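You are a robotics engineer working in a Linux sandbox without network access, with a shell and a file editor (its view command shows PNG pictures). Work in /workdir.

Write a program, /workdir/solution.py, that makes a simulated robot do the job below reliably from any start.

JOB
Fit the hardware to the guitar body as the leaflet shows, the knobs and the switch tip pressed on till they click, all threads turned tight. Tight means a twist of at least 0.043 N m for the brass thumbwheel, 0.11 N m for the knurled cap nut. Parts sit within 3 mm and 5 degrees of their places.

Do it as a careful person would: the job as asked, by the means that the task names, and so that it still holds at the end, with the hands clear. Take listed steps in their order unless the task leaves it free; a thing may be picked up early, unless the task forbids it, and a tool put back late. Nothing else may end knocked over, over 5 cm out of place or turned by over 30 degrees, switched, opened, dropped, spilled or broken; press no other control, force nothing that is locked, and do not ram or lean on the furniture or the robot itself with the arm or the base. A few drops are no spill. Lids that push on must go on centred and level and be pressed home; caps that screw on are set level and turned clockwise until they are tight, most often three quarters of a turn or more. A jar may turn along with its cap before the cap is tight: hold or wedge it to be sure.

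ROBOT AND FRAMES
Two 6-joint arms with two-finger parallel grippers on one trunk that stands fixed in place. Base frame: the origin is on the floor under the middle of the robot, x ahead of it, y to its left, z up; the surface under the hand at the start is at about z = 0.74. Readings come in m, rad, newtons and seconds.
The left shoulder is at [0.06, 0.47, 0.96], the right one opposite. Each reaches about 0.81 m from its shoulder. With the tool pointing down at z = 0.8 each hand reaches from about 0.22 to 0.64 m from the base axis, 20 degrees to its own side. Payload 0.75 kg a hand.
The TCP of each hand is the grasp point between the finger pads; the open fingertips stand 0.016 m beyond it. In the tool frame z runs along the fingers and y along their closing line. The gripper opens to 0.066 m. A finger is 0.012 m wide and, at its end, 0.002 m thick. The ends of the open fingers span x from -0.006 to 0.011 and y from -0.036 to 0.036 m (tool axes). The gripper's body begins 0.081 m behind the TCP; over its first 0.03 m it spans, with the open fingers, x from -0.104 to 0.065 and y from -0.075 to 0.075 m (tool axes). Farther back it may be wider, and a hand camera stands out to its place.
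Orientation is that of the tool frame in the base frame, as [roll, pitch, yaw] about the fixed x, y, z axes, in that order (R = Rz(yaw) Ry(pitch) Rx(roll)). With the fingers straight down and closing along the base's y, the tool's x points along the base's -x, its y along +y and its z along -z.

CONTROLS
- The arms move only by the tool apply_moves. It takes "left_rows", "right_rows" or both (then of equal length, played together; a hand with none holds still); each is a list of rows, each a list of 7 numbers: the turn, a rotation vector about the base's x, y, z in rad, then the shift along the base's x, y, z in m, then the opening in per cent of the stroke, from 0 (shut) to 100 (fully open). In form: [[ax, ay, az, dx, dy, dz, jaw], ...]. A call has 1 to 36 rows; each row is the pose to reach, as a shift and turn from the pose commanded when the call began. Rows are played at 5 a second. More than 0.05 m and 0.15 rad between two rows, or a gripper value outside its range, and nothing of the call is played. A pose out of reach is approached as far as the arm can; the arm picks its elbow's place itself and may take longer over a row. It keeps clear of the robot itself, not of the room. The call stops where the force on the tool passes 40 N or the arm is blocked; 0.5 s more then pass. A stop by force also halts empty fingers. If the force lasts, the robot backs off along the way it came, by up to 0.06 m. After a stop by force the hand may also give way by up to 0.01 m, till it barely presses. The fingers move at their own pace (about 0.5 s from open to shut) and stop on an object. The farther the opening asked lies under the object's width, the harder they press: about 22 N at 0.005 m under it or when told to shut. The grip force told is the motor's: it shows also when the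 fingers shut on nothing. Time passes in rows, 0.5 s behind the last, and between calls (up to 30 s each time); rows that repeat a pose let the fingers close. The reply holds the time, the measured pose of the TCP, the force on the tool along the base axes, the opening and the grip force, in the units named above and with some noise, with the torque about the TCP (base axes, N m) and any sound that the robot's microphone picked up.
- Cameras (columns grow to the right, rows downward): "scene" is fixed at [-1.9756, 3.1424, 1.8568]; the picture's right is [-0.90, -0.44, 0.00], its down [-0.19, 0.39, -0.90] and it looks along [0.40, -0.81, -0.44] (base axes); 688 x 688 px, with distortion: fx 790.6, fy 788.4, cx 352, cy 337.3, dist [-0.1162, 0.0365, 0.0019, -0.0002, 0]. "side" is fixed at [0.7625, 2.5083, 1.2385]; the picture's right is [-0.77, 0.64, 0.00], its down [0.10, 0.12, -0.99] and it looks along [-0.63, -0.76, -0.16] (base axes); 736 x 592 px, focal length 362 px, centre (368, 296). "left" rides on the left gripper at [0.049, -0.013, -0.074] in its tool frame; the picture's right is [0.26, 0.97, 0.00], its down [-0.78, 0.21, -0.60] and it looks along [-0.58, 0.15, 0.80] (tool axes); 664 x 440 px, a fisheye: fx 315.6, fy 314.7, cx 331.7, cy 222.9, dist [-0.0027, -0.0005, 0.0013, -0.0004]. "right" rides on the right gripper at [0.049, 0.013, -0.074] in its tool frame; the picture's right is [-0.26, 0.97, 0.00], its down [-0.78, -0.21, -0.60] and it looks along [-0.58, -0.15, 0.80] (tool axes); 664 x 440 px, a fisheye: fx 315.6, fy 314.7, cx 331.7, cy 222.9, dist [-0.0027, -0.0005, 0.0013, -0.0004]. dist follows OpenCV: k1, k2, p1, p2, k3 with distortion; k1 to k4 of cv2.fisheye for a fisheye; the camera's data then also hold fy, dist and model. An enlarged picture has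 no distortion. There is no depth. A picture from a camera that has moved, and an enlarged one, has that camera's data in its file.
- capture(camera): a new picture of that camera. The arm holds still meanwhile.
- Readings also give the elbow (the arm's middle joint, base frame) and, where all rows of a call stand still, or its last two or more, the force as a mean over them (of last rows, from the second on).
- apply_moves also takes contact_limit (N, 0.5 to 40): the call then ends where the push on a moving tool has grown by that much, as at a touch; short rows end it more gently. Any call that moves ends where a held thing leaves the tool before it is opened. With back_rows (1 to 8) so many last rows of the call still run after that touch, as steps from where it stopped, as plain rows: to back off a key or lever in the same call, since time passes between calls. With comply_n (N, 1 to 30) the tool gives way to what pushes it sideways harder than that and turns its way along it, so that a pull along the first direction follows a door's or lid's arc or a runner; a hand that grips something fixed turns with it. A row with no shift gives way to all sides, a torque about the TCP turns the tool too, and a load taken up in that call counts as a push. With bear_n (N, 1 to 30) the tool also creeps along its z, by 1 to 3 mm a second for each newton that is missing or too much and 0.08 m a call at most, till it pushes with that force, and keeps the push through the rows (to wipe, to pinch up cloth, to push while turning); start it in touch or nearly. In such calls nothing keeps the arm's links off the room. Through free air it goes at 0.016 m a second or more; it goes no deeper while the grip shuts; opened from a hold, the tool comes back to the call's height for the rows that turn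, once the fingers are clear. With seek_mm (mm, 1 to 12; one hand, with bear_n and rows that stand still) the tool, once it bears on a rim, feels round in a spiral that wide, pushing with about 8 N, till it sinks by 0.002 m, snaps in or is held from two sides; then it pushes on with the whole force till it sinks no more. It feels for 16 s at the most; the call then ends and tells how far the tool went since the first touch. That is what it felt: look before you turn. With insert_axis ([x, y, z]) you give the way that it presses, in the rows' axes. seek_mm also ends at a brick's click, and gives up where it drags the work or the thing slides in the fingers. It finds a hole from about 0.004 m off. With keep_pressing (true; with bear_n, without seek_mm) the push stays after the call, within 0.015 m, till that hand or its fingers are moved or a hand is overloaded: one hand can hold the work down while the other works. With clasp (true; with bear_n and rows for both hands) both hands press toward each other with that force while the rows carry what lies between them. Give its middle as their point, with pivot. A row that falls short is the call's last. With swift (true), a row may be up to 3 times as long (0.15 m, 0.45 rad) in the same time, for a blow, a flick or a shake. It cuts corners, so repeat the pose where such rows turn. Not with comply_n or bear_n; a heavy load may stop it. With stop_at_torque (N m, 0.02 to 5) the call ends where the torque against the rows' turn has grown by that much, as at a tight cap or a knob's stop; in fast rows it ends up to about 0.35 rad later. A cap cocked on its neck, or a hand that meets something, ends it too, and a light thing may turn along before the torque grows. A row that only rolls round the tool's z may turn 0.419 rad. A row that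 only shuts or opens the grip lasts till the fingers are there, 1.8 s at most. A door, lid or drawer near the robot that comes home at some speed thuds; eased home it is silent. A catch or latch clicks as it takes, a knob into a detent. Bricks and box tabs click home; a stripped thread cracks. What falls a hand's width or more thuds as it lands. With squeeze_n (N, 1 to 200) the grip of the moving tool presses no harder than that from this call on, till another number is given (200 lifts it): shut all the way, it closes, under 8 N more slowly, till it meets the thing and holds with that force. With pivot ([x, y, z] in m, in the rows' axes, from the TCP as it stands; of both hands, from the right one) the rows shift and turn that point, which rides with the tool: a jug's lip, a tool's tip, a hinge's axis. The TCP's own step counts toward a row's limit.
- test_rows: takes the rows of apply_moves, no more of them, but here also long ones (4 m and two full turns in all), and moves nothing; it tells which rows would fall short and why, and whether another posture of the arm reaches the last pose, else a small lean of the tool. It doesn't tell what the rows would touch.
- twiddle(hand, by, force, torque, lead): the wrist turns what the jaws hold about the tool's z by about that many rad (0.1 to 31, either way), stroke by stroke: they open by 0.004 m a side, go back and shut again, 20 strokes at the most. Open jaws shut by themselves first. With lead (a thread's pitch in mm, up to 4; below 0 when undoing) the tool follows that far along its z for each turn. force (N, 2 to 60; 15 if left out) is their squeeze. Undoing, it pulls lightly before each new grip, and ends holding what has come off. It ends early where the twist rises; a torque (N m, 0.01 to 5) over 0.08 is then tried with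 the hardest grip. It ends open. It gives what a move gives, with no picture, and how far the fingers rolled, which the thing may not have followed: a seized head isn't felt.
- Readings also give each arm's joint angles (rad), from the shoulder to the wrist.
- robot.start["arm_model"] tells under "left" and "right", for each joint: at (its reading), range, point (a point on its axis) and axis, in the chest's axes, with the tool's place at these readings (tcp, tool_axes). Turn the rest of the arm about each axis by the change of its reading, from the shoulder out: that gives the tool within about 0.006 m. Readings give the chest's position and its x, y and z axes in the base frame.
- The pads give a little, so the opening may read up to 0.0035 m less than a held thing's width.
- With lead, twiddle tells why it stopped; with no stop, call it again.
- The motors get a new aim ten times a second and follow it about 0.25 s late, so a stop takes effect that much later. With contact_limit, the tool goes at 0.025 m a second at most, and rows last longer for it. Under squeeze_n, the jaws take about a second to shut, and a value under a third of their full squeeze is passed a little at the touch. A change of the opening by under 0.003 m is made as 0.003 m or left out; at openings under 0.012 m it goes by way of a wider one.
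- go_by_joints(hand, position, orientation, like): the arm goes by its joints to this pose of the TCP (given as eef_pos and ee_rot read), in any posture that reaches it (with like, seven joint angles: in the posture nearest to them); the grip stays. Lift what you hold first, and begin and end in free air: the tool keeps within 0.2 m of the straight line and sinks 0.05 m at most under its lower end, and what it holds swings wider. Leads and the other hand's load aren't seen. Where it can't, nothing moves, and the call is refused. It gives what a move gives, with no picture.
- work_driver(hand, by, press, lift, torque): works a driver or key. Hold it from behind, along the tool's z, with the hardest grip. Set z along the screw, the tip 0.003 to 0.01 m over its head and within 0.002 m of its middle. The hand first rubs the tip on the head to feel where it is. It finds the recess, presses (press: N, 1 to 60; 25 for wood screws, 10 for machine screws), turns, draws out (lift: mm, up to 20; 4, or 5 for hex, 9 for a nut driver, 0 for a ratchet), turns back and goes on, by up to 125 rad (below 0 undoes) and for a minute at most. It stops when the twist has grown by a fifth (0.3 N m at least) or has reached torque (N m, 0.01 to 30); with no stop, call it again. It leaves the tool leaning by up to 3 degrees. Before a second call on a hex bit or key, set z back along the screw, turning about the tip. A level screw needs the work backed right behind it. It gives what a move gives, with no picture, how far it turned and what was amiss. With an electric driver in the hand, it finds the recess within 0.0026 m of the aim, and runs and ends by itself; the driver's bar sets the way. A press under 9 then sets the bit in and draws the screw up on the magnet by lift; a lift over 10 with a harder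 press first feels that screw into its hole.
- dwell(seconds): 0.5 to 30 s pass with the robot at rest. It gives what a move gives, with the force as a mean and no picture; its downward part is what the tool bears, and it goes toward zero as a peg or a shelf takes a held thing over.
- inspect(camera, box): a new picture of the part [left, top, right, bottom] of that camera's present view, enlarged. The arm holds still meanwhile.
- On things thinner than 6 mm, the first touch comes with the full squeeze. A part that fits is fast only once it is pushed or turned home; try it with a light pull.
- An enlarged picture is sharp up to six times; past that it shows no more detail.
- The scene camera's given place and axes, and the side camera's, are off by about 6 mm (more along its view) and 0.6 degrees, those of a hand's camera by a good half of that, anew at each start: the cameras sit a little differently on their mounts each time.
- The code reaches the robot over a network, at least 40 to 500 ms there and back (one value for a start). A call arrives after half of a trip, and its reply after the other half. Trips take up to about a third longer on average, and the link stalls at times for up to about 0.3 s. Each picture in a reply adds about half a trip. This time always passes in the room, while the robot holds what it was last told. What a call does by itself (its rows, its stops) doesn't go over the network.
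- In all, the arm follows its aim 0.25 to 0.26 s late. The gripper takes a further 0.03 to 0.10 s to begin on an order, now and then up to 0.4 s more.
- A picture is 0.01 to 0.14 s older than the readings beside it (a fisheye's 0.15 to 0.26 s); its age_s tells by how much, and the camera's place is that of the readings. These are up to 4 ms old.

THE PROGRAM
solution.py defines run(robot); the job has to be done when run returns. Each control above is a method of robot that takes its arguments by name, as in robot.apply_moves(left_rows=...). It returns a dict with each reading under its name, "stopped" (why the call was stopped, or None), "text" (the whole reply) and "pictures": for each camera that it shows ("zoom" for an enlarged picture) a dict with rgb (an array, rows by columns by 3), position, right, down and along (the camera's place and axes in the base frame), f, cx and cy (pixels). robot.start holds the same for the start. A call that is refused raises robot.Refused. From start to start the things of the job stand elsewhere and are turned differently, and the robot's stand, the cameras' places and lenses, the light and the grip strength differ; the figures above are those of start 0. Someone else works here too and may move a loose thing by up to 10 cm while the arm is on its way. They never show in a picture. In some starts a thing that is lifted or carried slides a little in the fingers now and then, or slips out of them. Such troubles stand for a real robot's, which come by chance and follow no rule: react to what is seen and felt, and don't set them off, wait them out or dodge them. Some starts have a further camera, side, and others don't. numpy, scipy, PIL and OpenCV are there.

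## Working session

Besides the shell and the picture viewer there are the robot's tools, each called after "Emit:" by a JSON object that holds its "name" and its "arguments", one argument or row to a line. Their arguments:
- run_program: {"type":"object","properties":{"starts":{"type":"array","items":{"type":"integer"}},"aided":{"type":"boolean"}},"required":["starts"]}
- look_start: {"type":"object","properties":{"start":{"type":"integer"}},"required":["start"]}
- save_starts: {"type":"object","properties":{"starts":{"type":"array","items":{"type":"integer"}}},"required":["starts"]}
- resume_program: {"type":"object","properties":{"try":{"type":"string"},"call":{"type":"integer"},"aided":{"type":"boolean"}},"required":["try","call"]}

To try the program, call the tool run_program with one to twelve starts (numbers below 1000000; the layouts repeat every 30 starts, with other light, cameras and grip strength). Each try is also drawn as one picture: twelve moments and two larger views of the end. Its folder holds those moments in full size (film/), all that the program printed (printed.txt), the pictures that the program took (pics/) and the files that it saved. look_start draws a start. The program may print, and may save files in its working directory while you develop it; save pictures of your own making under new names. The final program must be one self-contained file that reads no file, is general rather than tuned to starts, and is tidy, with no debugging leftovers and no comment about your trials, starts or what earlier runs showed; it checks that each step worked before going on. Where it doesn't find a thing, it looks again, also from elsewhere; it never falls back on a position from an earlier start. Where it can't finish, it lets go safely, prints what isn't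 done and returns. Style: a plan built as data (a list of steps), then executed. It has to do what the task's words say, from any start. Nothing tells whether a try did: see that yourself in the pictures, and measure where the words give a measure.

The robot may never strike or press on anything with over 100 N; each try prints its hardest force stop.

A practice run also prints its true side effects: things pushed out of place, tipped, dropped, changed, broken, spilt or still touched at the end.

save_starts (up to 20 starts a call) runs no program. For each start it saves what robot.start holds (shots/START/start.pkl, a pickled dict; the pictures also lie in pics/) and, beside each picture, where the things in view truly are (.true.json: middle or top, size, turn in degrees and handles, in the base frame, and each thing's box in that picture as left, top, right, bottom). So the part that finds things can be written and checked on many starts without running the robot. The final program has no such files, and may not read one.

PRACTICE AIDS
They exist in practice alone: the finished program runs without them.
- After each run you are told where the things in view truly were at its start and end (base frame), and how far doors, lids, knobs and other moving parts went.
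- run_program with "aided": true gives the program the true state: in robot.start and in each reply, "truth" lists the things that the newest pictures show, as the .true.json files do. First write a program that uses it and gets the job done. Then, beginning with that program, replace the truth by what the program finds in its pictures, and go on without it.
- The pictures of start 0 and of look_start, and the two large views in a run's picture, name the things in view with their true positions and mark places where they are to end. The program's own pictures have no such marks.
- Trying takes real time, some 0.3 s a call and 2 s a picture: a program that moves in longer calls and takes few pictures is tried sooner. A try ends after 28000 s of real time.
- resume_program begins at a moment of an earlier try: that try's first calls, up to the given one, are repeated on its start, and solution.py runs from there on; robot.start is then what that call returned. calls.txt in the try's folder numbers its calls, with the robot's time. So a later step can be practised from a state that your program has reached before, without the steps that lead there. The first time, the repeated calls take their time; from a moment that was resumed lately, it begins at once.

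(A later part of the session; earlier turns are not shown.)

```bash
cd /workdir && cat src/65_scene.py src/70_grasp.py
```

```text
# ---------------------------------------------------------------- what lies where

PEGS = np.array([(x, y, 0) for x in (-45, 0, 45) for y in (-30, 0, 30) if x or y]) * MM
PEG_RADIUS, PEG_HEIGHT = 7 * MM, 6 * MM
# How high a foreign thing is taken to be: the deck between the arms, their feet, or else a wall.
WALL_Z = 2.0
FOREIGN_Z = np.where(GRID_X > 0.22, WALL_Z, np.where(abs(GRID_Y) < 0.35, 0.845, 1.04))
TABLE_MIDDLE = np.array([0.45, 0, TABLE_Z])
HAND_RADIUS = 0.14


def inward(tool):
    return unit((TABLE_MIDDLE - tool[:3, 3]) * (1, 1, 0))


def cylinder(foot, radius, height):
    return np.vstack([circle(foot + Z * z, radius, around(12)) for z in (0, height)])


class Scene:
    """The guitar with its fitted parts, the peg board, the loose parts and what else is in the way."""

    def __init__(self, tracker):
        self.tracker = tracker
        self.board = None
        self.loose = []
        self.missing = None     # a kind of part that is being searched for high and low
        self.foreign = np.zeros(GRID_X.shape, bool)
        self.leeway = np.ones(GRID_X.shape)     # each cell's distance from the walls

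    @property
    def guitar(self):
        return self.tracker.guitar

    def off_walls(self, tool):
        """A tool pose moved away from the walls until the hand can turn about there."""
        leeway = self.leeway[cells_of(carry(tool, [0 * Z, -WRIST_LENGTH * Z]))].min()
        return pose(inward(tool) * max(0, HAND_RADIUS - leeway)) @ tool

    def floor(self):
        """The height at each cell of what a part would rest on."""
        floor = np.full(GRID_X.shape, TABLE_Z)
        if self.board is not None:
            floor[footprint(placed(BOARD_OUTLINE, self.board))] = TABLE_Z + BOARD_HEIGHT
        floor[footprint(placed(BODY_OUTLINE, self.guitar))] = TABLE_Z + BODY_HEIGHT
        return floor - self.cavities(-2 * MM) * CAVITY_DEPTH

    def cavities(self, margin):
        return np.any([footprint(placed(place[:2] + (CAVITY_HALF + margin) * CORNERS, self.guitar))
                       for place in CAVITIES.values()], 0)

    def pegs(self):
        return [] if self.board is None else list(carry(raised(self.board, BOARD_HEIGHT), PEGS))

    def fixtures(self):
        """Convex solids of all that stands on the guitar."""
        solids = [cylinder(pin.place, pin.base_radius, pin.base_height) for pin in PINS.values()]
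        solids += [solid for pin in PINS.values() for solid in pin_solids(pin)]
        return [carry(self.guitar, solid) for solid in solids + [part.envelope for part in self.tracker.fitted]]

    def heights(self, without=None):
        """The height at each cell of the highest thing there."""
        heights = self.floor()
        solids = [part.envelope for part in self.loose if part is not without] + self.fixtures()
        solids += [cylinder(peg, PEG_RADIUS, PEG_HEIGHT) for peg in self.pegs()]
        for solid in sorted(solids, key=lambda solid: solid[:, 2].max()):
            painted(heights, shadow(solid), solid[:, 2].max())
        return np.maximum(heights, self.foreign * FOREIGN_Z)

    def floors_at(self, part):
        """The heights that a part near this place may rest on, the likeliest first."""
        floor = self.floor()
        under = footprint(shadow(part.solid), 2 * MM)
        floors = [floor[cells_of(part.middle)], *np.unique(floor[under])]
        for peg in self.pegs():
            if norm((peg - part.middle)[:2]) < PEG_RADIUS + part.kind.half_length:
                floors.insert(0 if part.kind is WHEEL else len(floors), peg[2] + PEG_HEIGHT)
        floors += [solid[:, 2].max() for solid in self.fixtures() if (footprint(shadow(solid)) & under).any()][:1]
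        foot = part.solid[:, 2].min()
        if foot > floors[0] + 3 * MM and min(abs(foot - floors)) > 1.5 * MM:
            floors.insert(0, foot)
        return list(dict.fromkeys(floors))

    def in_fitted(self, part):
        """Whether a part would lie within one that is fitted already."""
        solids = [carry(self.guitar, fitted.solid) for fitted in self.tracker.fitted]
        return any(part.middle[2] < solid[:, 2].max() and footprint(shadow(solid))[cells_of(part.middle)]
                   for solid in solids)

    def enter(self, part):
        """Note a loose part, instead of those that were thought to lie where it does."""
        under = footprint(shadow(part.solid), 2 * MM)
        self.loose = [other for other in self.loose if not under[cells_of(other.middle)]] + [part]

    def strike(self, part):
        self.loose = [other for other in self.loose if other is not part]

    def forget(self, place):
        """Strike out the loose parts at a place."""
        self.loose = [part for part in self.loose if norm((part.middle - place)[:2]) > 12 * MM]

    def plain_cells(self, rim, gap):
        """Cells off the guitar's glossy rim, by one margin, and away from what stands on it, by another."""
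        body = footprint(placed(BODY_OUTLINE, self.guitar))
        plain = IN_ZONE & ~(body & (grown(np.uint8(~body), rim) > 0))
        for solid in self.fixtures():
            plain &= ~footprint(shadow(solid), gap)
        return plain & (grown(np.uint8(self.foreign), 8 * MM) == 0)

    def parts_on(self, chart):
        """The loose parts that a chart shows, big ones first, and faint signs of a kind that is missing."""
        floor, found, taken = self.floor(), [], np.zeros(GRID_X.shape, bool)
        plain, fitted = self.plain_cells(18 * MM, 9 * MM), [part.kind for part in self.tracker.fitted]
        for kinds in LOOKALIKES:
            kinds = [kind for kind in kinds if fitted.count(kind) < kind.count]
            free = self.plain_cells(3 * MM, 3 * MM) if self.missing in kinds else plain
            if any(kind.colours == ["black"] for kind in kinds):
                free = free & ~self.cavities(12 * MM)
            for part in chart.parts(kinds, floor, free & ~taken):
                if self.missing in kinds and not (part.kind is self.missing and plain[cells_of(part.middle)]):
                    part = Part(self.missing, part.frame, 0.6 * part.merit)
                found.append(part)
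                taken |= hidden_by(part)
        return found

    def update(self, pictures, complete=False):
        """Take in wide pictures. Complete ones show the whole table."""
        body = footprint(placed(BODY_OUTLINE, self.guitar))
        chart = Chart(pictures, body)
        for merit, x, y, yaw in chart.matches(["board"], BOARD_OUTLINE, around(120)[:60],
                                              IN_ZONE & ~body, 2 * MM, 2, 0.9)[:1]:
            if merit > 0.7:
                self.board = flat_pose(x, y, TABLE_Z, yaw)
        if complete:
            self.foreign = chart.foreign(grown(np.uint8(self.floor() > TABLE_Z), 20 * MM) > 0)
            self.leeway = CELL * cv2.distanceTransform(
                np.uint8(self.foreign * FOREIGN_Z < WALL_Z), cv2.DIST_L2, 5)
        found = self.parts_on(chart)
        unseen = grown(np.uint8(~chart.seen), 8 * MM)

        def near(old, new, share):
            return norm((old.middle - new.middle)[:2]) < share * old.kind.half_length + 5 * MM

        def best_known(new):
            same = [old for old in self.loose if old.kind is new.kind and near(old, new, 0.5)]
            return max([new] + same, key=lambda part: part.merit + 0.3 * (part.tilt > 50 * DEG))

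        self.loose = [best_known(new) for new in found] + [
            old for old in self.loose
            if unseen[cells_of(old.middle)] and not any(near(old, new, 1) for new in found)]


# ---------------------------------------------------------------- choosing grasps

HOVER = 28 * MM
LEANS = np.array([-37, -25, -15, -8, 0, 8, 15, 22, 29, 36, 43, 50]) * DEG
FINGERTIP_CORNERS = np.array([(-1, 0, 15), (9, 0, 15)]) * MM
FINGER_BACK = np.array([10.3, 0, 8]) * MM
RAKE_OPENING, RAKE_WAY = 6 * MM, 55 * MM


@dataclass
class Grasp:
    """A lean, an azimuth relative to the part's heading and an offset along it toward the wrist."""
    lean: float
    twist: float
    offset: float = 0.0
    pad_x: float = PAD_X

    def askew(self, part):
        """By how much the closing fingers will turn the part."""
        return 0.0 if part.all_round else wrap(2 * self.twist) / 2

    def opening(self, part):
        return part.width + 14 * MM + 0.03 * abs(self.askew(part))

    def pinch(self, part):
        along = turn(Z * (part.heading + self.twist - self.askew(part))) @ X
        return part.middle - self.offset * along

    def tool(self, part):
        point, bottom = self.pinch(part), part.solid[:, 2].min()
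        if part.lying:
            tips = max(bottom + 1.2 * MM, point[2] - (6 if part.kind.round else 1.5) * MM)
        else:
            tips = point[2] - part.kind.middle[2] + part.kind.grip_height
            point[2] = tips + 4 * MM
        tool = leaning(point, self.lean, part.heading + self.twist) @ pose((-self.pad_x, 0, -FINGER_TIP))
        return tool @ pose(Z * (carry(tool, FINGERTIP_CORNERS)[:, 2].min() - tips) / np.cos(self.lean))

    def held(self, part, tool):
        """The part in the frame of a tool that has shut on it, and so centred it and turned it square."""
        held = part.seen_from(inverse(tool))
        pinch = carry(inverse(tool), self.pinch(part))
        if part.kind.round:
            square = turn_onto(held.frame[:3, 2], held.frame[:3, 2] * (1, 0, 1))
        else:
            across = held.frame[:3, 2 if part.lying else 1]
            square = turn_onto(across, Y * np.sign(across[1]))
        return held.seen_from(pose(pinch * (1, 0, 1), square) @ pose(-pinch))


def grasps_of(part):
    """All grasps of a part, each with a cost that is the higher the less sure it is."""
    if part.all_round:
        shapes = [(twist, 0, 0) for twist in around(24)]
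    elif part.kind.round:
        shapes = [(end + skew * DEG, 0, abs(skew) / 15) for end in (0, np.pi) for skew in (0, 15, -15)]
    else:
        shapes = [(end + skew * DEG, offset * MM, offset / 15 + abs(skew) / 12)
                  for end in (0, np.pi) for skew in (0, 15, -15, 30, -30, 42, -42) for offset in (0, 8, 19, 30)]
    return [(cost + abs(lean) * (2 if lean > 0 else 2.5), Grasp(lean, twist, offset))
            for twist, offset, cost in shapes for lean in LEANS]


class Room:
    """The heights of the things on the table, for trying out poses of a hand."""

    def __init__(self, heights):
        self.heights = np.float32(heights)
        self.for_fingers = grown(self.heights, 2 * MM)
        self.surely_solid = -grown(-self.heights, 2 * MM) - 4 * MM
        self.for_body = grown(self.heights, 10 * MM) + 6 * MM

    def crowding(self, tool, *widths):
        """How many points of the fingers might touch something; infinite if the hand is sure to."""
        body = carry(tool, BODY_POINTS)
        fingers = carry(tool, np.vstack([finger_points(width) for width in widths]))
        if (body[:, 2] < self.for_body[cells_of(body)]).any() or (
                fingers[:, 2] < self.surely_solid[cells_of(fingers)]).any():
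            return np.inf
        return np.clip((self.for_fingers[cells_of(fingers)] - fingers[:, 2]) / (3 * MM), 0, 1).sum()

    def kept_off(self, tool):
        """A tool pose moved toward the middle of the table as far as the hand would else hit something."""
        trials = (pose(inward(tool) * shift) @ tool for shift in np.arange(20) * 10 * MM)
        return next((trial for trial in trials if self.crowding(trial, STROKE) < np.inf), tool)

    def hover(self, tool):
        """The lowest pose over a tool pose at which the wide open fingers are clear of everything."""
        lifts = HOVER + np.arange(9) * 8 * MM
        tool = raised(self.kept_off(raised(tool, lifts[-1])), -lifts[-1])
        return raised(tool, next((lift for lift in lifts if self.crowding(
            raised(tool, lift - 8 * MM), STROKE, STROKE / 2) < 1), lifts[-1]))

    def grasps(self, arm, part, failed=(), wanted=lambda grasp: True):
        """The grasps of a part that an arm may reach, best first. failed holds tool poses to shun."""
        ranked = []
        for cost, grasp in grasps_of(part):
            tool = grasp.tool(part) if wanted(grasp) else None
            if tool is not None and arm.spare_reach(tool) > 2 * MM:
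                cost += 0.06 * self.crowding(tool, part.width, grasp.opening(part))
                cost += 0.15 * abs(wrap(part.heading + grasp.twist - arm.bearing(part.middle)))
                cost += 0.6 * np.clip(1 - arm.spare_reach(tool) / (12 * MM), 0, 1)
                cost += sum(0.8 for other in failed if norm(difference(other, tool) * (25, 25, 0, 1, 1, 1)) < 0.6)
                ranked.append((cost, grasp))
        return (grasp for cost, grasp in sorted(ranked, key=lambda pair: pair[0])
                if cost < np.inf and arm.reaches(grasp.tool(part)))

    def spins(self, arm, held, seat, spare):
        """The turns about a seat's upright at which an arm can put a held part there, best first."""
        ranked = []
        for spin in around(24 if held.kind.round else 2):
            tool = seat @ flat_pose(0, 0, 0, spin) @ inverse(held.frame)
            if arm.spare_reach(raised(tool, 15 * MM)) > spare:
                width = 2 * held.kind.half_width
                cost = 0.2 * self.crowding(raised(tool, 2 * MM), width, width + 8 * MM)
                cost += abs(wrap(np.arctan2(-tool[0, 1], tool[1, 1]) - arm.bearing(seat[:3, 3])))
                ranked.append((cost, spin, tool))
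        return (spin for cost, spin, tool in sorted(ranked, key=lambda entry: entry[0])
                if cost < 4 and arm.reaches(tool))

    def spots(self, arm, kind, shunned):
        """Bare places, handy for an arm, where a part can be put down, best first."""
        bare = np.uint8((self.heights < TABLE_Z + MM) & ~shunned)
        space = cv2.distanceTransform(bare, cv2.DIST_L2, 5) * CELL - kind.half_length
        cost = np.hypot(GRID_X - 0.43, GRID_Y + 0.4 * arm.mirror) + 4 * np.maximum(0, 45 * MM - space)
        cost[space < 15 * MM] = np.inf
        for _ in range(6):
            cell = np.unravel_index(cost.argmin(), cost.shape)
            if cost[cell] < np.inf:
                yield np.array([GRID_X[cell], GRID_Y[cell], TABLE_Z])
            cost[np.hypot(GRID_X - GRID_X[cell], GRID_Y - GRID_Y[cell]) < 0.05] = np.inf

    def put_down(self, arm, held, lean, shunned):
        """A tool pose with the given lean that puts a held part on a bare place, or None.

        A long part that is not upright is rolled toward that by heeling the hand over."""
        def awkwardness(twist):
            part = held.seen_from(leaning((0, 0, 0), lean, twist))
            if held.kind.round:
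                return 0.3 * abs(twist) + part.lying * abs(wrap(part.heading - np.pi))
            return 0.3 * abs(twist) + abs(wrap(2 * part.heading)) / 2

        for (heel, drop), spot in product(righting_heels(held), self.spots(arm, held.kind, shunned)):
            opening = np.ptp(held.envelope[:, 1]) + 10 * MM * (heel == 0)
            for twist in sorted(np.arange(-6, 7) * 0.4, key=awkwardness):
                rotation = (leaning(spot, lean, arm.bearing(spot) + twist, heel) @ held.frame)[:3, :3]
                tool = held.kind.resting(spot, rotation, TABLE_Z) @ inverse(held.frame)
                lowest = min(carry(tool, finger_points(opening))[:, 2].min() - 1 * MM,
                             carry(tool, BODY_POINTS)[:, 2].min() - 6.5 * MM)
                tool = raised(tool, max(0, TABLE_Z - lowest))
                clear = self.crowding(tool, opening) + (heel and self.crowding(backed_off(tool), opening)) < 1
                if clear and lowest > TABLE_Z - drop and arm.reaches(tool, 8 * MM):
                    return tool
        return None

    def rake(self, arm, part):
        """A tool pose with the backs of the fingertips on a part's far edge, to drag it nearer; or None."""
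        for twists in ((0, 0.25, -0.25), (0.7, -0.7, 1.2, -1.2)):
            for lean, twist in product(LEANS[-4:], twists):
                azimuth = arm.bearing(part.middle) + twist
                ahead, along = turn(Z * azimuth) @ X, part.frame[:3, 0] * (not part.kind.round)
                end = part.middle - along * np.copysign(0.8 * part.kind.half_length, along @ ahead)
                edge = end + ahead * part.width / 2 / max(0.5, norm(np.cross(along, ahead)), part.kind.round)
                tool = leaning((*edge[:2], part.solid[:, 2].max()), lean, azimuth) @ pose(-FINGER_BACK)
                if arm.reaches(tool, 2 * MM) and all(
                        self.crowding(pose(-ahead * way) @ tool, RAKE_OPENING) < 3
                        for way in (0, RAKE_WAY / 2, RAKE_WAY)):
                    return tool
        return None


def backed_off(tool):
    """A leaning or heeled tool pose drawn back level, to get a finger out from under a part."""
    return pose(-unit(tool[:3, 2] * (1, 1, 0)) * HOVER) @ tool


def righting_heels(held):
    """Heels of the hand that roll a held long part toward upright, with the drop allowed at each."""
    heels = []
    if not held.kind.round and held.frame[2, 2] > -0.5:
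        heels = [(62, 25), (56, 25)] if held.frame[2, 2] > 0.5 else [(50, 3), (46, 3)]
    return [(np.copysign(heel, held.frame[1, 2]) * DEG, drop * MM) for heel, drop in heels + [(0, 25)]]


def righting_lean(part, grasp):
    """The lean at which a grasp puts a part down a quarter turn nearer to upright, if it can."""
    if not part.kind.round or part.tilt < 50 * DEG:
        return None
    swing = np.sign(np.cos(grasp.twist)) if part.lying else -np.sign(grasp.lean)
    lean = np.clip(grasp.lean + swing * np.pi / 2, LEANS[0], LEANS[-1])
    return lean if abs(lean - grasp.lean) > 75 * DEG else None
```

```bash
cd /workdir && cat src/80_job.py
```

```text
# ---------------------------------------------------------------- looking about and handling parts
# Poses are given for the right arm and mirrored for the left one.

PARKED = (0.28, -0.40, -0.15, 0.0)
SURVEY_VIEWS = [(0.30, -0.40, -0.25, 0.0), (0.57, -0.45, 0.0, -0.3), (0.47, -0.30, -0.25, 0.3),
                (0.32, -0.25, -0.25, 0.3), (0.27, -0.05, -0.25, 0.3)]
SEARCH_VIEWS = [(0.32, -0.06, -0.2, 0.0), (0.42, -0.2, 0.0, 0.8), (0.26, -0.15, -0.25, 0.5)]
GUITAR_VIEWS = [(0.0, 0.0, 0.13, 0.17), (0.2, 1.2, 0.09, 0.17), (0.6, 0.3, 0.02, 0.15)]
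GUITAR_FEATURES = np.array([(-120, -120, 0), (50, -110, 20), (50, 110, 0), (-100, 30, 0), (-50, 110, 0)]) * MM
GOOD_MERIT, POOR_MERIT = 0.6, 0.38


class Bench:
    """Both arms, and what they know of the table."""

    def __init__(self, robot):
        self.robot = robot
        self.arms = {side: Arm(robot, side) for side in ("left", "right")}
        self.tracker = Tracker(list(self.arms.values()))
        self.scene = Scene(self.tracker)
        for arm in self.arms.values():
            arm.off_walls = self.scene.off_walls
        self.arm = None
        self.failed_grasps, self.false_parts = [], []
        self.kept_clear = np.zeros(GRID_X.shape, bool)

    def view(self, arm, x, y, lean, azimuth):
        return leaning((x, y * arm.mirror, 1.0), lean, azimuth * arm.mirror)

    def park(self, arm):
        arm.rise()
        arm.jump(self.view(arm, *PARKED))

    def use(self, side):
        """Work with one arm; the other one gets out of its way."""
        if self.arm not in (None, self.arms[side]):
            self.park(self.arm)
        self.arm = self.arms[side]
        return self.arm

    def wide_picture(self, tool):
        arm = self.arm
        if arm.jaw < STROKE:
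            arm.rise()
            arm.grip(STROKE, 2)
        arm.travel(self.scene.off_walls(arm.drawn_in(tool)))
        return arm.look()

    def search_guitar(self):
        """Find the guitar by its outline, wherever it lies."""
        for view in SEARCH_VIEWS:
            picture = self.wide_picture(self.view(self.arm, *view))
            for place, guess in guitar_guesses(picture)[:12:4]:
                self.tracker.restart(place)
                if self.tracker.observe(self.arm, picture, guess) is not None:
                    return
        raise Trouble("the guitar body can't be found")

    def glance_at_guitar(self, *in_the_way):
        """The guitar's pose as the arm sees it from where it is, past some parts; or None."""
        arm = self.arm
        picture = arm.look(carry(self.tracker.guitar, GUITAR_FEATURES))
        for part in list(in_the_way) + ([arm.held.seen_from(arm.tool)] if arm.held else []):
            picture.blockers.append(carry(inverse(arm.camera), part.envelope))
        self.tracker.loosen(0.1 * MM, 0.03 * DEG)
        guitar = self.tracker.observe(arm, picture)
        if guitar is None:
            spread = self.tracker.spread.copy()
            self.tracker.loosen(6 * MM, 2 * DEG)
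            guitar = self.tracker.observe(arm, picture)
            if guitar is None:
                self.tracker.spread = spread
        return guitar

    def study_guitar(self, views=GUITAR_VIEWS):
        """Look at the guitar from several sides, which also tells the arm's joint errors."""
        arm = self.arm
        for lean, azimuth, ahead, distance in views:
            middle = carry(self.tracker.guitar, GUITAR_FEATURES.mean(0))
            tool = leaning(middle, lean, azimuth * arm.mirror) @ pose((ahead, 0, -distance))
            arm.travel(arm.drawn_in(pose(X * max(0, 0.3 - tool[0, 3])) @ tool))
            if self.glance_at_guitar() is None:
                self.search_guitar()

    def survey(self):
        return [self.wide_picture(self.view(self.arm, *view)) for view in SURVEY_VIEWS]

    def look_about(self, place, *pictures):
        """Chart the neighbourhood of a place anew, and what further pictures show."""
        azimuth = self.arm.bearing(place)
        tools = [leaning((*place[:2], 1.0), -0.1, azimuth + twist) @ pose(0.1 * X) for twist in (0.6, -0.6)]
        tools = [pose(X * max(0, 0.27 - tool[0, 3])) @ tool for tool in tools]
        self.scene.update([*pictures, *map(self.wide_picture, tools)])

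    def misses(self, guess):
        """How often a part was looked for in vain at a guess's place."""
        return sum(norm((guess.middle - place)[:2]) < 12 * MM for place in self.false_parts)

    def confirmed(self, guess, grasp=None):
        """What really lies where a part was seen. If nothing does, it may have been moved: look about."""
        part = self.examine(guess, grasp)
        if part is None:
            if not self.misses(guess):
                self.look_about(guess.middle)
            self.false_parts.append(guess.middle)
        return part

    def candidate(self, kind):
        """The loose part of a kind to go for: of sure ones that on the guitar or the nearest, else the surest."""
        def rank(part):
            on_table = part.middle[2] < TABLE_Z + BODY_HEIGHT - CAVITY_DEPTH / 2
            distance = norm(part.middle - self.arms[kind.side].shoulder)
            return max(0, GOOD_MERIT - part.merit) + 0.15 * self.misses(part), on_table, distance

        return min((part for part in self.scene.loose if part.kind is kind), key=rank, default=None)

    def find(self, kind, choose):
        """A loose part of a kind, examined closely. choose(part) gives the grasp to look from, if any."""
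        try:
            for side in [None] + sorted(self.arms, key=lambda side: side != kind.side):
                if side:
                    self.scene.missing = kind
                    self.use(side)
                    self.look_about(self.tracker.guitar[:3, 3], *self.survey())
                for guess in islice(iter(lambda: self.candidate(kind), None), 5):
                    part = self.confirmed(guess, choose(guess))
                    if part and part.kind is kind:
                        return part
        finally:
            self.scene.missing = None
        raise Trouble(f"no {kind.name} can be found")

    def any_grasp(self, part):
        """Take up the arm that best reaches a part, and give its best grasp if it has one."""
        room = Room(self.scene.heights(part))
        sides = sorted(self.arms, key=lambda side: side != part.kind.side)
        for side in sides:
            for grasp in room.grasps(self.arms[side], part, self.failed_grasps):
                self.use(side)
                return grasp
        self.use(min(sides, key=lambda side: norm(part.middle - self.arms[side].shoulder)))
        return None

    def hover(self, tool):
        return self.arm.drawn_in(Room(self.scene.heights()).hover(tool))

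    def close_picture(self, part, tool):
        arm = self.arm
        arm.jaw = STROKE
        arm.travel(self.hover(tool))
        return arm.look(part.surroundings(12 * MM))

    def from_aside(self, part, azimuth, leans):
        """Tool poses at a part, one from either side of an azimuth, over which the arm can hover."""
        for twist in (1.1, -1.1):
            tools = (leaning(part.middle + Z * 8 * MM, lean, azimuth + twist) @ pose(-Z * FINGER_TIP)
                     for lean in leans)
            yield from islice((tool for tool in tools if self.arm.reaches(raised(tool, HOVER))), 1)

    def examine(self, guess, grasp=None, least=POOR_MERIT):
        """What really lies where a part was seen, or None; doubtful cases get more views."""
        if grasp:
            self.use(guess.kind.side)
        grasp = grasp or self.any_grasp(guess) or Grasp(LEANS[-5], self.arm.bearing(guess.middle) - guess.heading)
        floors = self.scene.floors_at(guess)
        pictures = [self.close_picture(guess, grasp.tool(guess))]
        pool = readings(pictures[0], guess, floors)[:3]
        part = pool[0]
        uneven = len(floors) > 1 and guess.kind is not WHEEL
        if part.merit > POOR_MERIT and (part.tilt > 8 * DEG or part.merit < GOOD_MERIT or uneven):
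            for tool in self.from_aside(part, guess.heading + grasp.twist, LEANS[LEANS >= 0]):
                pictures.append(self.close_picture(part, tool))
                pool += readings(pictures[-1], guess, floors)[:2]
            part = agreed(pictures, pool)
        self.scene.strike(guess)
        if part.merit < least or self.scene.in_fitted(part):
            return None
        if part.kind is WHEEL and part.frame[:3, 2] @ guess.frame[:3, 2] < 0:     # its faces look alike
            part = part.turned_over()
        self.scene.enter(part)
        return part

    def pick(self, part, grasp):
        """Take a part and lift it. Returns whether that worked."""
        arm, seen = self.arm, part
        way = difference(self.hover(grasp.tool(part)), arm.tool)
        if norm(way[:3]) > 8 * MM or norm(way[3:]) > 0.12:
            picture = self.close_picture(part, grasp.tool(part))
            seen = refined(picture, slid(picture, part, part.kind.edges, 3 * MM), (1.5 * MM, 2.5 * DEG))
            if seen.merit < min(POOR_MERIT, part.merit - 0.25):
                return False
        tool = grasp.tool(seen)
        arm.grip(grasp.opening(seen), 2)
        arm.move(arm.drawn_in(raised(tool, 0.7 * HOVER)), 12 * MM)
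        miss = arm.settle(tool, 1.2 * MM, 0.8 * MM)
        if norm(miss[:3]) < 3.5 * MM:
            arm.grip(0)
        if not -4 * MM < arm.width - seen.width < 2 * MM:
            self.failed_grasps.append(tool)
            self.let_go(grasp.opening(seen))
            return False
        self.scene.strike(part)
        arm.held = grasp.held(seen, arm.tool)
        self.leave_if_stuck()
        arm.move(arm.drawn_in(raised(arm.tool, 0.04)), 12 * MM)
        self.look_in_hand()
        return True

    def leave_if_stuck(self):
        """Let go of a held part that is fast on a pin, rather than pull the guitar up by it."""
        arm = self.arm
        part = arm.held.seen_from(arm.tool)
        pins = carry(self.tracker.guitar, [pin.place for pin in PINS.values()])
        if part.kind.round and any(norm((part.middle - pin)[:2]) < 5 * MM for pin in pins) and arm.holds_fast():
            self.let_go()
            self.scene.enter(part)
            raise Stuck(f"the {part.kind.name} is fast on a pin")

    def look_in_hand(self):
        arm = self.arm
        part = arm.held.seen_from(arm.tool)
        seen = in_hand(arm.look(part.surroundings(5 * MM)), part, arm.tool)
        if seen.merit > POOR_MERIT:
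            arm.held = seen.seen_from(inverse(arm.tool))

    def let_go(self, opening=None, heeled=False):
        """Ease off, open the fingers a little and lift the hand clear."""
        arm = self.arm
        at_ease = arm.aim(arm.joints, 0)
        arm.play([at_ease])
        arm.held, arm.jaw = None, opening or min(arm.width + 10 * MM, STROKE)
        self.tracker.loosen(1 * MM, 0.3 * DEG)
        arm.play([at_ease] * 3)
        if heeled:
            arm.move(arm.drawn_in(backed_off(arm.tool)), 10 * MM)
        arm.move(arm.drawn_in(raised(arm.tool, HOVER)), 10 * MM)

    def put_down(self, lean=None):
        """Put the held part on a bare place, with a lean of the hand or else as upright as it can be."""
        arm = self.arm
        if lean is None:
            (ahead, _, up), _, (down, _, level) = arm.held.frame[:3, :3]
            lean = np.arctan2(-up, -level) if arm.held.kind.round else np.arctan(-down / ahead)
            lean = np.clip(lean, LEANS[0], LEANS[-1]) if abs(lean) < 65 * DEG else 0.0
        tool = Room(self.scene.heights()).put_down(arm, arm.held, lean, self.kept_clear)
        if tool is None:
            raise Trouble(f"there is no room for the {arm.held.kind.name}")
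        arm.travel(arm.drawn_in(raised(tool, 15 * MM)))
        heeled = abs(tool[2, 1]) > 0.5
        arm.move(raised(tool, -(3 if heeled else 1) * MM), 5 * MM)
        part = arm.held.seen_from(arm.tool)
        self.let_go(heeled=heeled)
        self.scene.enter(part)

    def restage(self, part):
        """Move a part to a handy place, and nearer to upright if it is not."""
        self.any_grasp(part)
        arm, room = self.arm, Room(self.scene.heights(part))
        righting = [(grasp, righting_lean(part, grasp))
                    for grasp in room.grasps(arm, part, self.failed_grasps,
                                             lambda grasp: righting_lean(part, grasp) is not None)
                    if room.crowding(grasp.tool(part), grasp.opening(part)) < 8]
        plain = [(grasp, grasp.lean) for grasp in islice(room.grasps(arm, part, self.failed_grasps), 12)]
        if not plain or abs(plain[0][0].askew(part)) > 35 * DEG:
            tool = room.rake(arm, part)
            if tool is not None:
                return self.rake(part, tool)
        for grasp, lean in righting + plain:
            if room.put_down(arm, grasp.held(part, grasp.tool(part)), lean, self.kept_clear) is not None:
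                if self.pick(part, grasp):
                    self.put_down(None if part.tilt < 50 * DEG else lean)
                return None
        raise Trouble(f"the {part.kind.name} can't be moved")

    def clear(self, cells):
        """Move the loose parts off some cells."""
        for _ in range(10):
            guesses = [part for part in self.scene.loose if cells[cells_of(part.solid)].any()]
            if not guesses:
                return
            part = self.confirmed(min(guesses, key=lambda part: part.kind.side != self.arm.side))
            if part:
                self.restage(part)
        raise Trouble("loose parts can't be moved out of the way")

    def rake(self, part, tool):
        """Drag a part nearer with the fingertips, from a pose at which they touch it."""
        arm = self.arm
        arm.travel(arm.drawn_in(raised(tool, HOVER)))
        arm.grip(RAKE_OPENING, 3)
        arm.settle(arm.drawn_in(raised(tool, 8 * MM)), 2 * MM, tries=3)
        arm.move(arm.drawn_in(raised(tool, -4 * MM)), 4 * MM)
        arm.move(pose(-unit(tool[:3, 2] * (1, 1, 0)) * RAKE_WAY) @ raised(tool, -4 * MM), 6 * MM)
        arm.move(raised(arm.tool, HOVER), 10 * MM)
        self.scene.strike(part)
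        self.look_about(part.middle)
```

```bash
cd /workdir && cat src/85_steps.py src/90_plan.py
```

```text
# ---------------------------------------------------------------- the steps

WORK_PLACE = np.array([0.335, -0.045])
HANDLE = PINS["near post"]
SWING_AREA = 0.015


def get_ready(bench, step):
    """Calibrate the cameras and the arms, and chart the table."""
    for arm in bench.arms.values():
        arm.jump(pose((0.27, -0.38 * arm.mirror, 0.98), DOWN))
        arm.grip(STROKE, 2)
        picture = arm.look()
        arm.cloth, picture.blockers = cloth_tone(picture), []
        arm.mount = calibrate_mount(picture, arm.mount, STROKE)[0]
    bench.use("right")
    bench.search_guitar()
    bench.study_guitar()
    bench.use("left")
    bench.study_guitar()
    pictures = bench.survey()
    bench.use("right")
    bench.scene.update(pictures + bench.survey(), complete=True)


def towed_through(guitar):
    """The cells that the guitar sweeps when it is towed by its handle to the work place."""
    swept = np.zeros(GRID_X.shape, bool)
    handle, yaw = carry(guitar, HANDLE.place)[:2], yaw_of(guitar)
    way = (WORK_PLACE - handle) / 12
    for _ in range(13):
        frame = flat_pose(*handle, 0, yaw) @ pose(-HANDLE.place)
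        swept |= footprint(placed(BODY_OUTLINE, frame), 25 * MM)
        lever = handle - frame[:2, 3]
        handle, yaw = handle + way, yaw + (lever[0] * way[1] - lever[1] * way[0]) / SWING_AREA
    return swept


def bring_guitar_near(bench, step):
    """Tow the guitar by a bridge post to where a hand can stand upright over each of its threads."""
    for _ in range(4):
        bench.use("right")
        bench.study_guitar(GUITAR_VIEWS[1:2])
        if norm(carry(bench.tracker.guitar, HANDLE.place)[:2] - WORK_PLACE) < 15 * MM:
            bench.kept_clear[:] = False
            return
        bench.kept_clear = towed_through(bench.tracker.guitar)
        bench.clear(bench.kept_clear)
        arm = bench.use("right")

        def grasp(guitar):
            post = carry(guitar, HANDLE.place + Z * 3.5 * MM)
            way = WORK_PLACE - post[:2]
            azimuth = arm.bearing(post) + wrap(2 * (np.arctan2(way[0], -way[1]) - arm.bearing(post))) / 2
            return arm.fingertips_at(post, azimuth)

        arm.jaw = 24 * MM
        arm.travel(arm.drawn_in(raised(grasp(bench.tracker.guitar), 35 * MM)))
        guitar = bench.glance_at_guitar()
        if guitar is None:
            continue
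        tool = grasp(guitar)
        arm.settle(tool, 1.5 * MM, 1 * MM)
        arm.grip(0)
        goal = pose(np.r_[WORK_PLACE - carry(guitar, HANDLE.place)[:2], 0]) @ tool
        lead = np.zeros(3)
        for _ in range(4):
            miss = arm.move(pose(lead) @ goal, 8 * MM)[:3] - lead
            if norm(miss[:2]) < 6 * MM or arm.width < 2 * MM or arm.reply["stopped"]:
                break
            lead = np.clip(lead + miss * (1, 1, 0.5), -40 * MM, 40 * MM)
        bench.let_go(20 * MM)
        bench.search_guitar()
    raise Trouble("the guitar body can't be brought within reach")


def fetch(bench, step):
    """Get the step's part into the hand that fits it, held so that it can be put in its place."""
    arm = bench.arms[step.kind.side]

    def fitting_grasp(part):
        propped = part.kind is not WHEEL and len(bench.scene.floors_at(part)) > 1 and part.middle[2] > (
            TABLE_Z + part.kind.middle[2] + 5 * MM) and part.kind.round
        if part.tilt > 10 * DEG or propped:
            return None
        room = Room(bench.scene.heights(part))
        grasps = islice(room.grasps(arm, part, bench.failed_grasps, lambda grasp: (
            abs(grasp.lean) <= step.lean and grasp.offset < 10 * MM and abs(grasp.askew(part)) < DEG)), 20)
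        for spare, grasp in product((12 * MM, 6 * MM), grasps):
            grasp.pad_x = PAD_X if step.lean else 1 * MM
            held = grasp.held(part, grasp.tool(part))
            if next(room.spins(arm, held, bench.tracker.guitar @ step.seat, spare), None) is not None:
                return grasp
        return None

    for _ in range(8):
        bench.clear(footprint(shadow(Part(step.kind, bench.tracker.guitar @ step.seat).solid), 10 * MM))
        part = bench.find(step.kind, fitting_grasp)
        grasp = fitting_grasp(part)
        if grasp is None:
            bench.restage(part)
        elif bench.use(arm.side) and bench.pick(part, grasp):
            return
    raise Trouble(f"the {step.kind.name} can't be picked up")


def line_up(bench, step):
    """Hold the part over its place. Returns the tool pose for each depth of the part's foot in it."""
    arm = bench.arm
    room = Room(bench.scene.heights())
    spin = next((spin for spare in (6 * MM, 1 * MM)
                 for spin in room.spins(arm, arm.held, bench.tracker.guitar @ step.seat, spare)), None)
    if spin is None:
        raise Trouble(f"the {step.kind.name} sits badly in the fingers")

    def tool_at(guitar, depth):
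        entry = raised(step.seat, step.entry - step.seat[2, 3] - depth)
        tool = guitar @ entry @ flat_pose(0, 0, 0, spin) @ inverse(arm.held.frame)
        if step.lean:
            return tool
        foot = carry(tool, arm.held.frame[:3, 3])
        tool = pose(rotation=turn_onto(tool[:3, 2], -guitar[:3, 2]) @ tool[:3, :3])
        return pose(foot - carry(tool, arm.held.frame[:3, 3])) @ tool

    for height in (18 * MM, 70 * MM):
        arm.travel(arm.drawn_in(tool_at(bench.tracker.guitar, -height)))
        bench.look_in_hand()
        guitar = bench.glance_at_guitar()
        if guitar is not None:
            return lambda depth: tool_at(guitar, depth)
    raise Trouble("the guitar body is not where it was")


def depth_in(arm, tool_at):
    """How far the held part's foot is below the mouth of its place."""
    foot = arm.held.frame[:3, 3]
    return (carry(tool_at(0), foot) - carry(arm.tool, foot))[2]


def rub(arm, tool, radii):
    """Circle round a pose that lies beyond what the held part touches, once for each radius."""
    middle = carry(tool, arm.held.frame[:3, 3])
    angles = np.arange(1, 8 * len(radii) + 1) * np.pi / 4
    twist = 0 if arm.held.kind.round else 0.35 * np.sin(angles * 0.375) / arm.held.kind.half_length
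    arm.follow([flat_pose(*(middle + radius * circle(0, 1, [angle])[0]), yaw * radius) @ pose(-middle) @ tool
                for radius, angle, yaw in zip(np.repeat(radii, 8), angles, twist + 0 * angles)], keen=0.001)


def is_in(arm, tool_at, step):
    """Whether the held part is past the mouth of its place."""
    return depth_in(arm, tool_at) > min(0.5 * PROBE, 0.4 * step.depth)


def let_down(arm, tool_at, depth):
    """Lower a part that is past the mouth of its place, wiggling it where it binds."""
    for beyond in np.array([1.5, 3.5, 6]) * MM:
        arm.move(tool_at(depth + beyond), 3 * MM)
        if depth_in(arm, tool_at) > depth - 2.5 * MM:
            return True
        rub(arm, tool_at(depth + beyond), [1 * MM])
    arm.move(tool_at(depth + 3.5 * MM), 3 * MM)
    return depth_in(arm, tool_at) > 0.55 * depth


def insert(bench, step):
    """Feel the held part into the mouth of its place and let it down as far as it goes without force."""
    arm = bench.arm
    for attempt in range(5):
        tool_at = line_up(bench, step)
        arm.settle(tool_at(-3.5 * MM), 0.5 * MM, 1.5 * MM)
        arm.move(tool_at(PROBE), 2.5 * MM)
        for radii in np.array([(1, 1.5), (2, 2.5), (3, 3.5), (4, 4.5)])[:4 if attempt else 3] * MM:
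            if not is_in(arm, tool_at, step):
                rub(arm, tool_at(PROBE), radii)
        if is_in(arm, tool_at, step) and let_down(arm, tool_at, step.depth):
            return tool_at
        arm.move(tool_at(-10 * MM), 5 * MM)
    raise Trouble(f"the {step.kind.name} won't go into its place")


def seen_at_seat(bench, step):
    """How high over its place the step's part is seen from where the hand is; infinite if it is not."""
    arm = bench.arm
    guitar = bench.glance_at_guitar(Part(step.kind, bench.tracker.guitar @ step.seat))
    seat = (bench.tracker.guitar if guitar is None else guitar) @ step.seat
    picture = arm.look(Part(step.kind, seat).surroundings(10 * MM))
    shown = step.kind.top() if step.seat[2, 3] < 0 else step.kind
    sight = flat_pose(0, 0, 0, np.arctan2(*(seat - arm.camera)[1::-1, 3]))
    doubt = (np.array([0.03, 0.8, 3]) * MM, 0.5 * DEG)
    lifts = np.arange(0, step.entry - step.seat[2, 3] + 1 * MM, 2.5 * MM)
    part = max((refined(picture, Part(shown, raised(seat, lift)), doubt, sight) for lift in lifts),
               key=lambda part: part.merit)
    off = (inverse(seat) @ part.frame)[:3, 3]
    upright = angle_between(part.frame[:3, 2], seat[:3, 2]) < 4 * DEG
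    return off[2] if part.merit > 0.5 and norm(off[:2]) < 2 * MM and upright else np.inf


def height_at_seat(bench, step):
    """How high over its place the step's part sits. If it seems not to be home, look from aside, too."""
    arm = bench.arm
    arm.grip(STROKE, 2)
    height = seen_at_seat(bench, step)
    part = Part(step.kind, bench.tracker.guitar @ step.seat)
    for tool in bench.from_aside(part, arm.bearing(part.middle), LEANS[LEANS > 20 * DEG]):
        if height > HOME:
            arm.travel(bench.hover(tool))
            height = min(height, seen_at_seat(bench, step))
    return height


def sign_off(bench, step, home):
    """Count a part as fitted if it is home."""
    if not home:
        raise Trouble(f"the {step.kind.name} is not home")
    bench.scene.forget(carry(bench.tracker.guitar, step.seat[:3, 3]))
    bench.tracker.fitted.append(Part(step.kind, step.seat))


def look_if_left_on(bench, step):
    """Note a part that a mishap has left at its place, where wide pictures may not show it."""
    arm = bench.use(step.kind.side)
    seat = bench.tracker.guitar @ step.seat
    top = carry(seat, Z * step.kind.height)
    arm.travel(bench.hover(arm.fingertips_at(top, arm.bearing(top))))
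    height = height_at_seat(bench, step)
    bench.scene.forget(top)
    if height < np.inf:
        part = Part(step.kind, raised(seat, height))
        spins_freely = step.kind is WHEEL and height < HOME     # as it does when it is upside down
        bench.scene.enter(part.turned_over() if spins_freely else part)
    else:
        cocked = raised(seat, step.entry - step.seat[2, 3] - min(step.depth, 9 * MM))
        bench.examine(Part(step.kind, cocked), least=GOOD_MERIT)


def push_till_click(arm, tool):
    """Press straight down to a pose's height, harder and harder, until a click is heard. Then ease off."""
    arm.heard, start = "", arm.tool
    for force in (6, 10, 14, 18, 22, 26):
        arm.move(raised(start, arm.tool[2, 3] - start[2, 3] - 3 * MM), press=force)
        if arm.clicked or arm.tool[2, 3] < tool[2, 3] - 5 * MM or arm.force[2] > 30 or arm.reply["stopped"]:
            break
    arm.grip(arm.jaw, 2)
    return arm.clicked


def press_from_above(bench, step, height):
    """Press with shut fingers on a part that sits at a height over its place. Tells if it is home then."""
    arm = bench.arm
    top = carry(bench.tracker.guitar @ step.seat, Z * (step.kind.height + step.kind.crest))
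    tool = arm.fingertips_at(top, arm.bearing(top))
    arm.travel(arm.drawn_in(raised(tool, HOVER)))
    arm.grip(0)
    arm.settle(raised(tool, 4 * MM + max(0, height)), 0.6 * MM)
    arm.move(raised(tool, height - 1 * MM), 3 * MM)
    clicked = push_till_click(arm, tool)
    arm.move(arm.drawn_in(raised(tool, HOVER)))
    return clicked or height_at_seat(bench, step) < HOME


def set_in(bench, step):
    """Lower a part onto its pins or into its cavity."""
    fetch(bench, step)
    insert(bench, step)
    bench.let_go()
    height = height_at_seat(bench, step)
    sign_off(bench, step, height < HOME or height < np.inf and press_from_above(bench, step, height))


def press_on(bench, step):
    """Put a part on its shaft and press it until it clicks."""
    clicked = False
    with suppress(Stuck):
        fetch(bench, step)
        arm = bench.arm
        arm.heard = ""
        tool_at = insert(bench, step)
        clicked = arm.clicked or push_till_click(arm, tool_at(step.entry - step.seat[2, 3]))
        if not clicked:
            bench.look_in_hand()
            if not is_in(arm, tool_at, step):
                raise Trouble(f"the {step.kind.name} missed its shaft")
        bench.let_go()
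    if not clicked:
        height = height_at_seat(bench, step)
        clicked = height < np.inf and press_from_above(bench, step, height)
    sign_off(bench, step, clicked)


def roll(arm, joints, angle, pace, **options):
    """Turn only the wrist, to an angle, with the other joints aimed at the given readings."""
    angles = np.linspace(arm.joints[5], angle, int(abs(angle - arm.joints[5]) / pace) + 2)[1:]
    arm.play([arm.aim(np.r_[joints[:5], value], 0) for value in angles], **options)


def start_thread(bench, step):
    """Set the held part on a thread's end and give it a first turn, until a light pull shows it is on."""
    arm = bench.arm
    for _ in range(5):
        tool_at = line_up(bench, step)
        roll(arm, arm.joints, -WRIST_SWING, 0.4)
        foot = carry(tool_at(0), arm.held.frame[:3, 3])
        start = pose(rotation=turn_onto(arm.tool[:3, 2], tool_at(0)[:3, 2]) @ arm.tool[:3, :3])
        start = pose(foot - carry(start, arm.held.frame[:3, 3])) @ start
        arm.settle(raised(start, 3.5 * MM), 0.5 * MM, 1.5 * MM)
        arm.move(raised(start, -PROBE), 2.5 * MM)
        rub(arm, raised(start, -PROBE), np.array([1.0, 1.5]) * MM)
        centred = pose((*foot[:2], start[2, 3] - PROBE), start)
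        roll(arm, arm.joints_for(centred, arm.joints), WRIST_SWING, 0.25)
        if arm.holds_fast():
            return
        arm.move(raised(arm.tool, 10 * MM))
    raise Trouble(f"the {step.kind.name} won't take on its thread")


def turn_tight(bench, step):
    """Turn a part on its thread, stroke by stroke, until it twice resists with the step's torque."""
    arm = bench.use(step.kind.side)
    opening = 2 * step.kind.half_width + 11 * MM
    axis = carry(bench.tracker.guitar, np.r_[step.seat[:2, 3], step.fingertips + FINGER_TIP])
    arm.travel(raised(leaning(axis, 0, arm.bearing(axis)), HOVER))
    guitar = bench.glance_at_guitar()
    if guitar is not None:
        axis = carry(guitar, np.r_[step.seat[:2, 3], step.fingertips + FINGER_TIP])
    arm.jaw = opening
    arm.move(leaning(axis, 0, arm.bearing(axis)), 10 * MM)
    resisted = False
    for _ in range(12):
        start, end, pace = (0.0, 1.0, 0.05) if resisted else (-WRIST_SWING, WRIST_SWING, 0.2)
        roll(arm, arm.joints_for(leaning(axis, 0, arm.bearing(axis))), start, 0.4)
        tool = pose(axis, turn_onto(arm.tool[:3, 2], -Z) @ arm.tool[:3, :3])
        arm.settle(tool, 1.2 * MM, 1 * MM, tries=4)
        joints = arm.joints_for(tool, arm.joints)
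        arm.jaw = 0
        arm.play([arm.aim(joints, 0)] * 3)
        if arm.width > opening - 16 * MM:
            roll(arm, joints, end, pace, stop_at_torque=step.torque)
        gripped = arm.width > opening - 16 * MM
        resisted = "torque" in (arm.reply["stopped"] or "")
        tight = resisted and start == 0 and arm.joints[5] < 0.6
        arm.grip(opening, 2)
        if tight or not gripped:
            break
    arm.move(raised(arm.tool, HOVER), 10 * MM)
    return tight


def screw_on(bench, step):
    """Put a part on its thread and turn it tight."""
    with suppress(Stuck):
        fetch(bench, step)
        (insert if step.depth > PROBE else start_thread)(bench, step)
        bench.let_go()
    for again in range(5):
        tight = turn_tight(bench, step)
        height = height_at_seat(bench, step)
        if height == np.inf or height < HOME and (tight or again):
            break
    sign_off(bench, step, tight and height < HOME)


# ---------------------------------------------------------------- the plan

PROBE = 5.5 * MM     # how far past a mouth a part is aimed while it feels for it
HOME = 1.8 * MM      # how much too high a fitted part may seem to sit
WRIST_SWING = 2.8
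TRIES = 8


@dataclass
class Step:
    """One step. Heights are those over the guitar's top face."""
    title: str
    action: Callable
    kind: Kind = None
    seat: np.ndarray = None     # the fitted part's pose in the guitar's frame
    entry: float = 0.0          # the height at which its foot meets the pin or cavity
    depth: float = 0.0          # how far it goes in from there without force
    lean: float = 30 * DEG      # the most that the hand may lean with it
    fingertips: float = 0.0     # the fingertips' height while they turn it
    torque: float = 0.0         # the twist to turn it to


def on_pins(title, action, kind, names, height, depth, **more):
    middle = np.mean([PINS[name].place for name in names], 0)
    return Step(title, action, kind, pose(middle + Z * height * MM), PINS[names[0]].height, depth * MM, **more)


def in_cavity(kind, name):
    return Step(f"{kind.name} into the {name}", set_in, kind, pose(CAVITIES[name] - Z * CAVITY_DEPTH), 0, 11 * MM)


POSTS, STUDS = ("near post", "far post"), ("near stud", "far stud")
PLAN = [
    Step("look over the table", get_ready),
    Step("bring the guitar body within reach", bring_guitar_near),
    *(on_pins(f"thumbwheel onto the {post}", screw_on, WHEEL, [post], 1.3, 13,
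              fingertips=3 * MM, torque=0.07) for post in POSTS),
    on_pins("bridge onto the posts", set_in, BRIDGE, POSTS, 8.7, 10),
    on_pins("tailpiece onto the studs", set_in, TAILPIECE, STUDS, 4.8, 19),
    *(on_pins(f"cap nut onto the {stud}", screw_on, NUT, [stud], 16.5, 1.5, lean=0.0,
              fingertips=21.5 * MM, torque=0.14) for stud in STUDS),
    in_cavity(CREAM_PICKUP, "neck cavity"),
    in_cavity(BLACK_PICKUP, "bridge cavity"),
    *(on_pins(f"knob onto the {shaft}", press_on, KNOB, [shaft], 3.4, 9)
      for shaft in ("first shaft", "second shaft")),
    on_pins("switch tip onto the lever", press_on, TIP, ["lever"], 13.6, 3.7),
]


def recover(bench, step):
    """After a mishap: put down what is held, and look at the guitar and the loose parts anew."""
    arm = bench.arm
    if arm is None:
        return
    with suppress(Stuck):
        if arm.held:
            bench.leave_if_stuck()
            arm.rise()
            bench.put_down()
        else:
            bench.let_go()
    arm.grip(STROKE, 2)
    bench.study_guitar(GUITAR_VIEWS[:2])
    if step.kind:
        bench.scene.update(bench.survey())
        look_if_left_on(bench, step)


def carry_out(bench, step):
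    """Do a step, trying again after mishaps. Returns whether it is done."""
    for attempt in range(TRIES):
        try:
            if attempt:
                recover(bench, step)
            step.action(bench, step)
            return True
        except (Trouble, bench.robot.Refused) as trouble:
            print(f"{step.title}: {trouble}")
    return False


def stand_down(bench):
    """Let go of what is held, on the table if that can be done, and take the hands away."""
    for way_out in (bench.put_down, bench.let_go):
        if bench.arm and bench.arm.held:
            with suppress(Trouble, bench.robot.Refused):
                way_out()
    for arm in bench.arms.values():
        with suppress(Trouble, bench.robot.Refused):
            bench.park(arm)


def run(robot):
    bench = Bench(robot)
    left = list(PLAN)
    while left and carry_out(bench, left[0]):
        print("done:", left.pop(0).title)
    stand_down(bench)
    for step in left:
        print("NOT done:", step.title)
```

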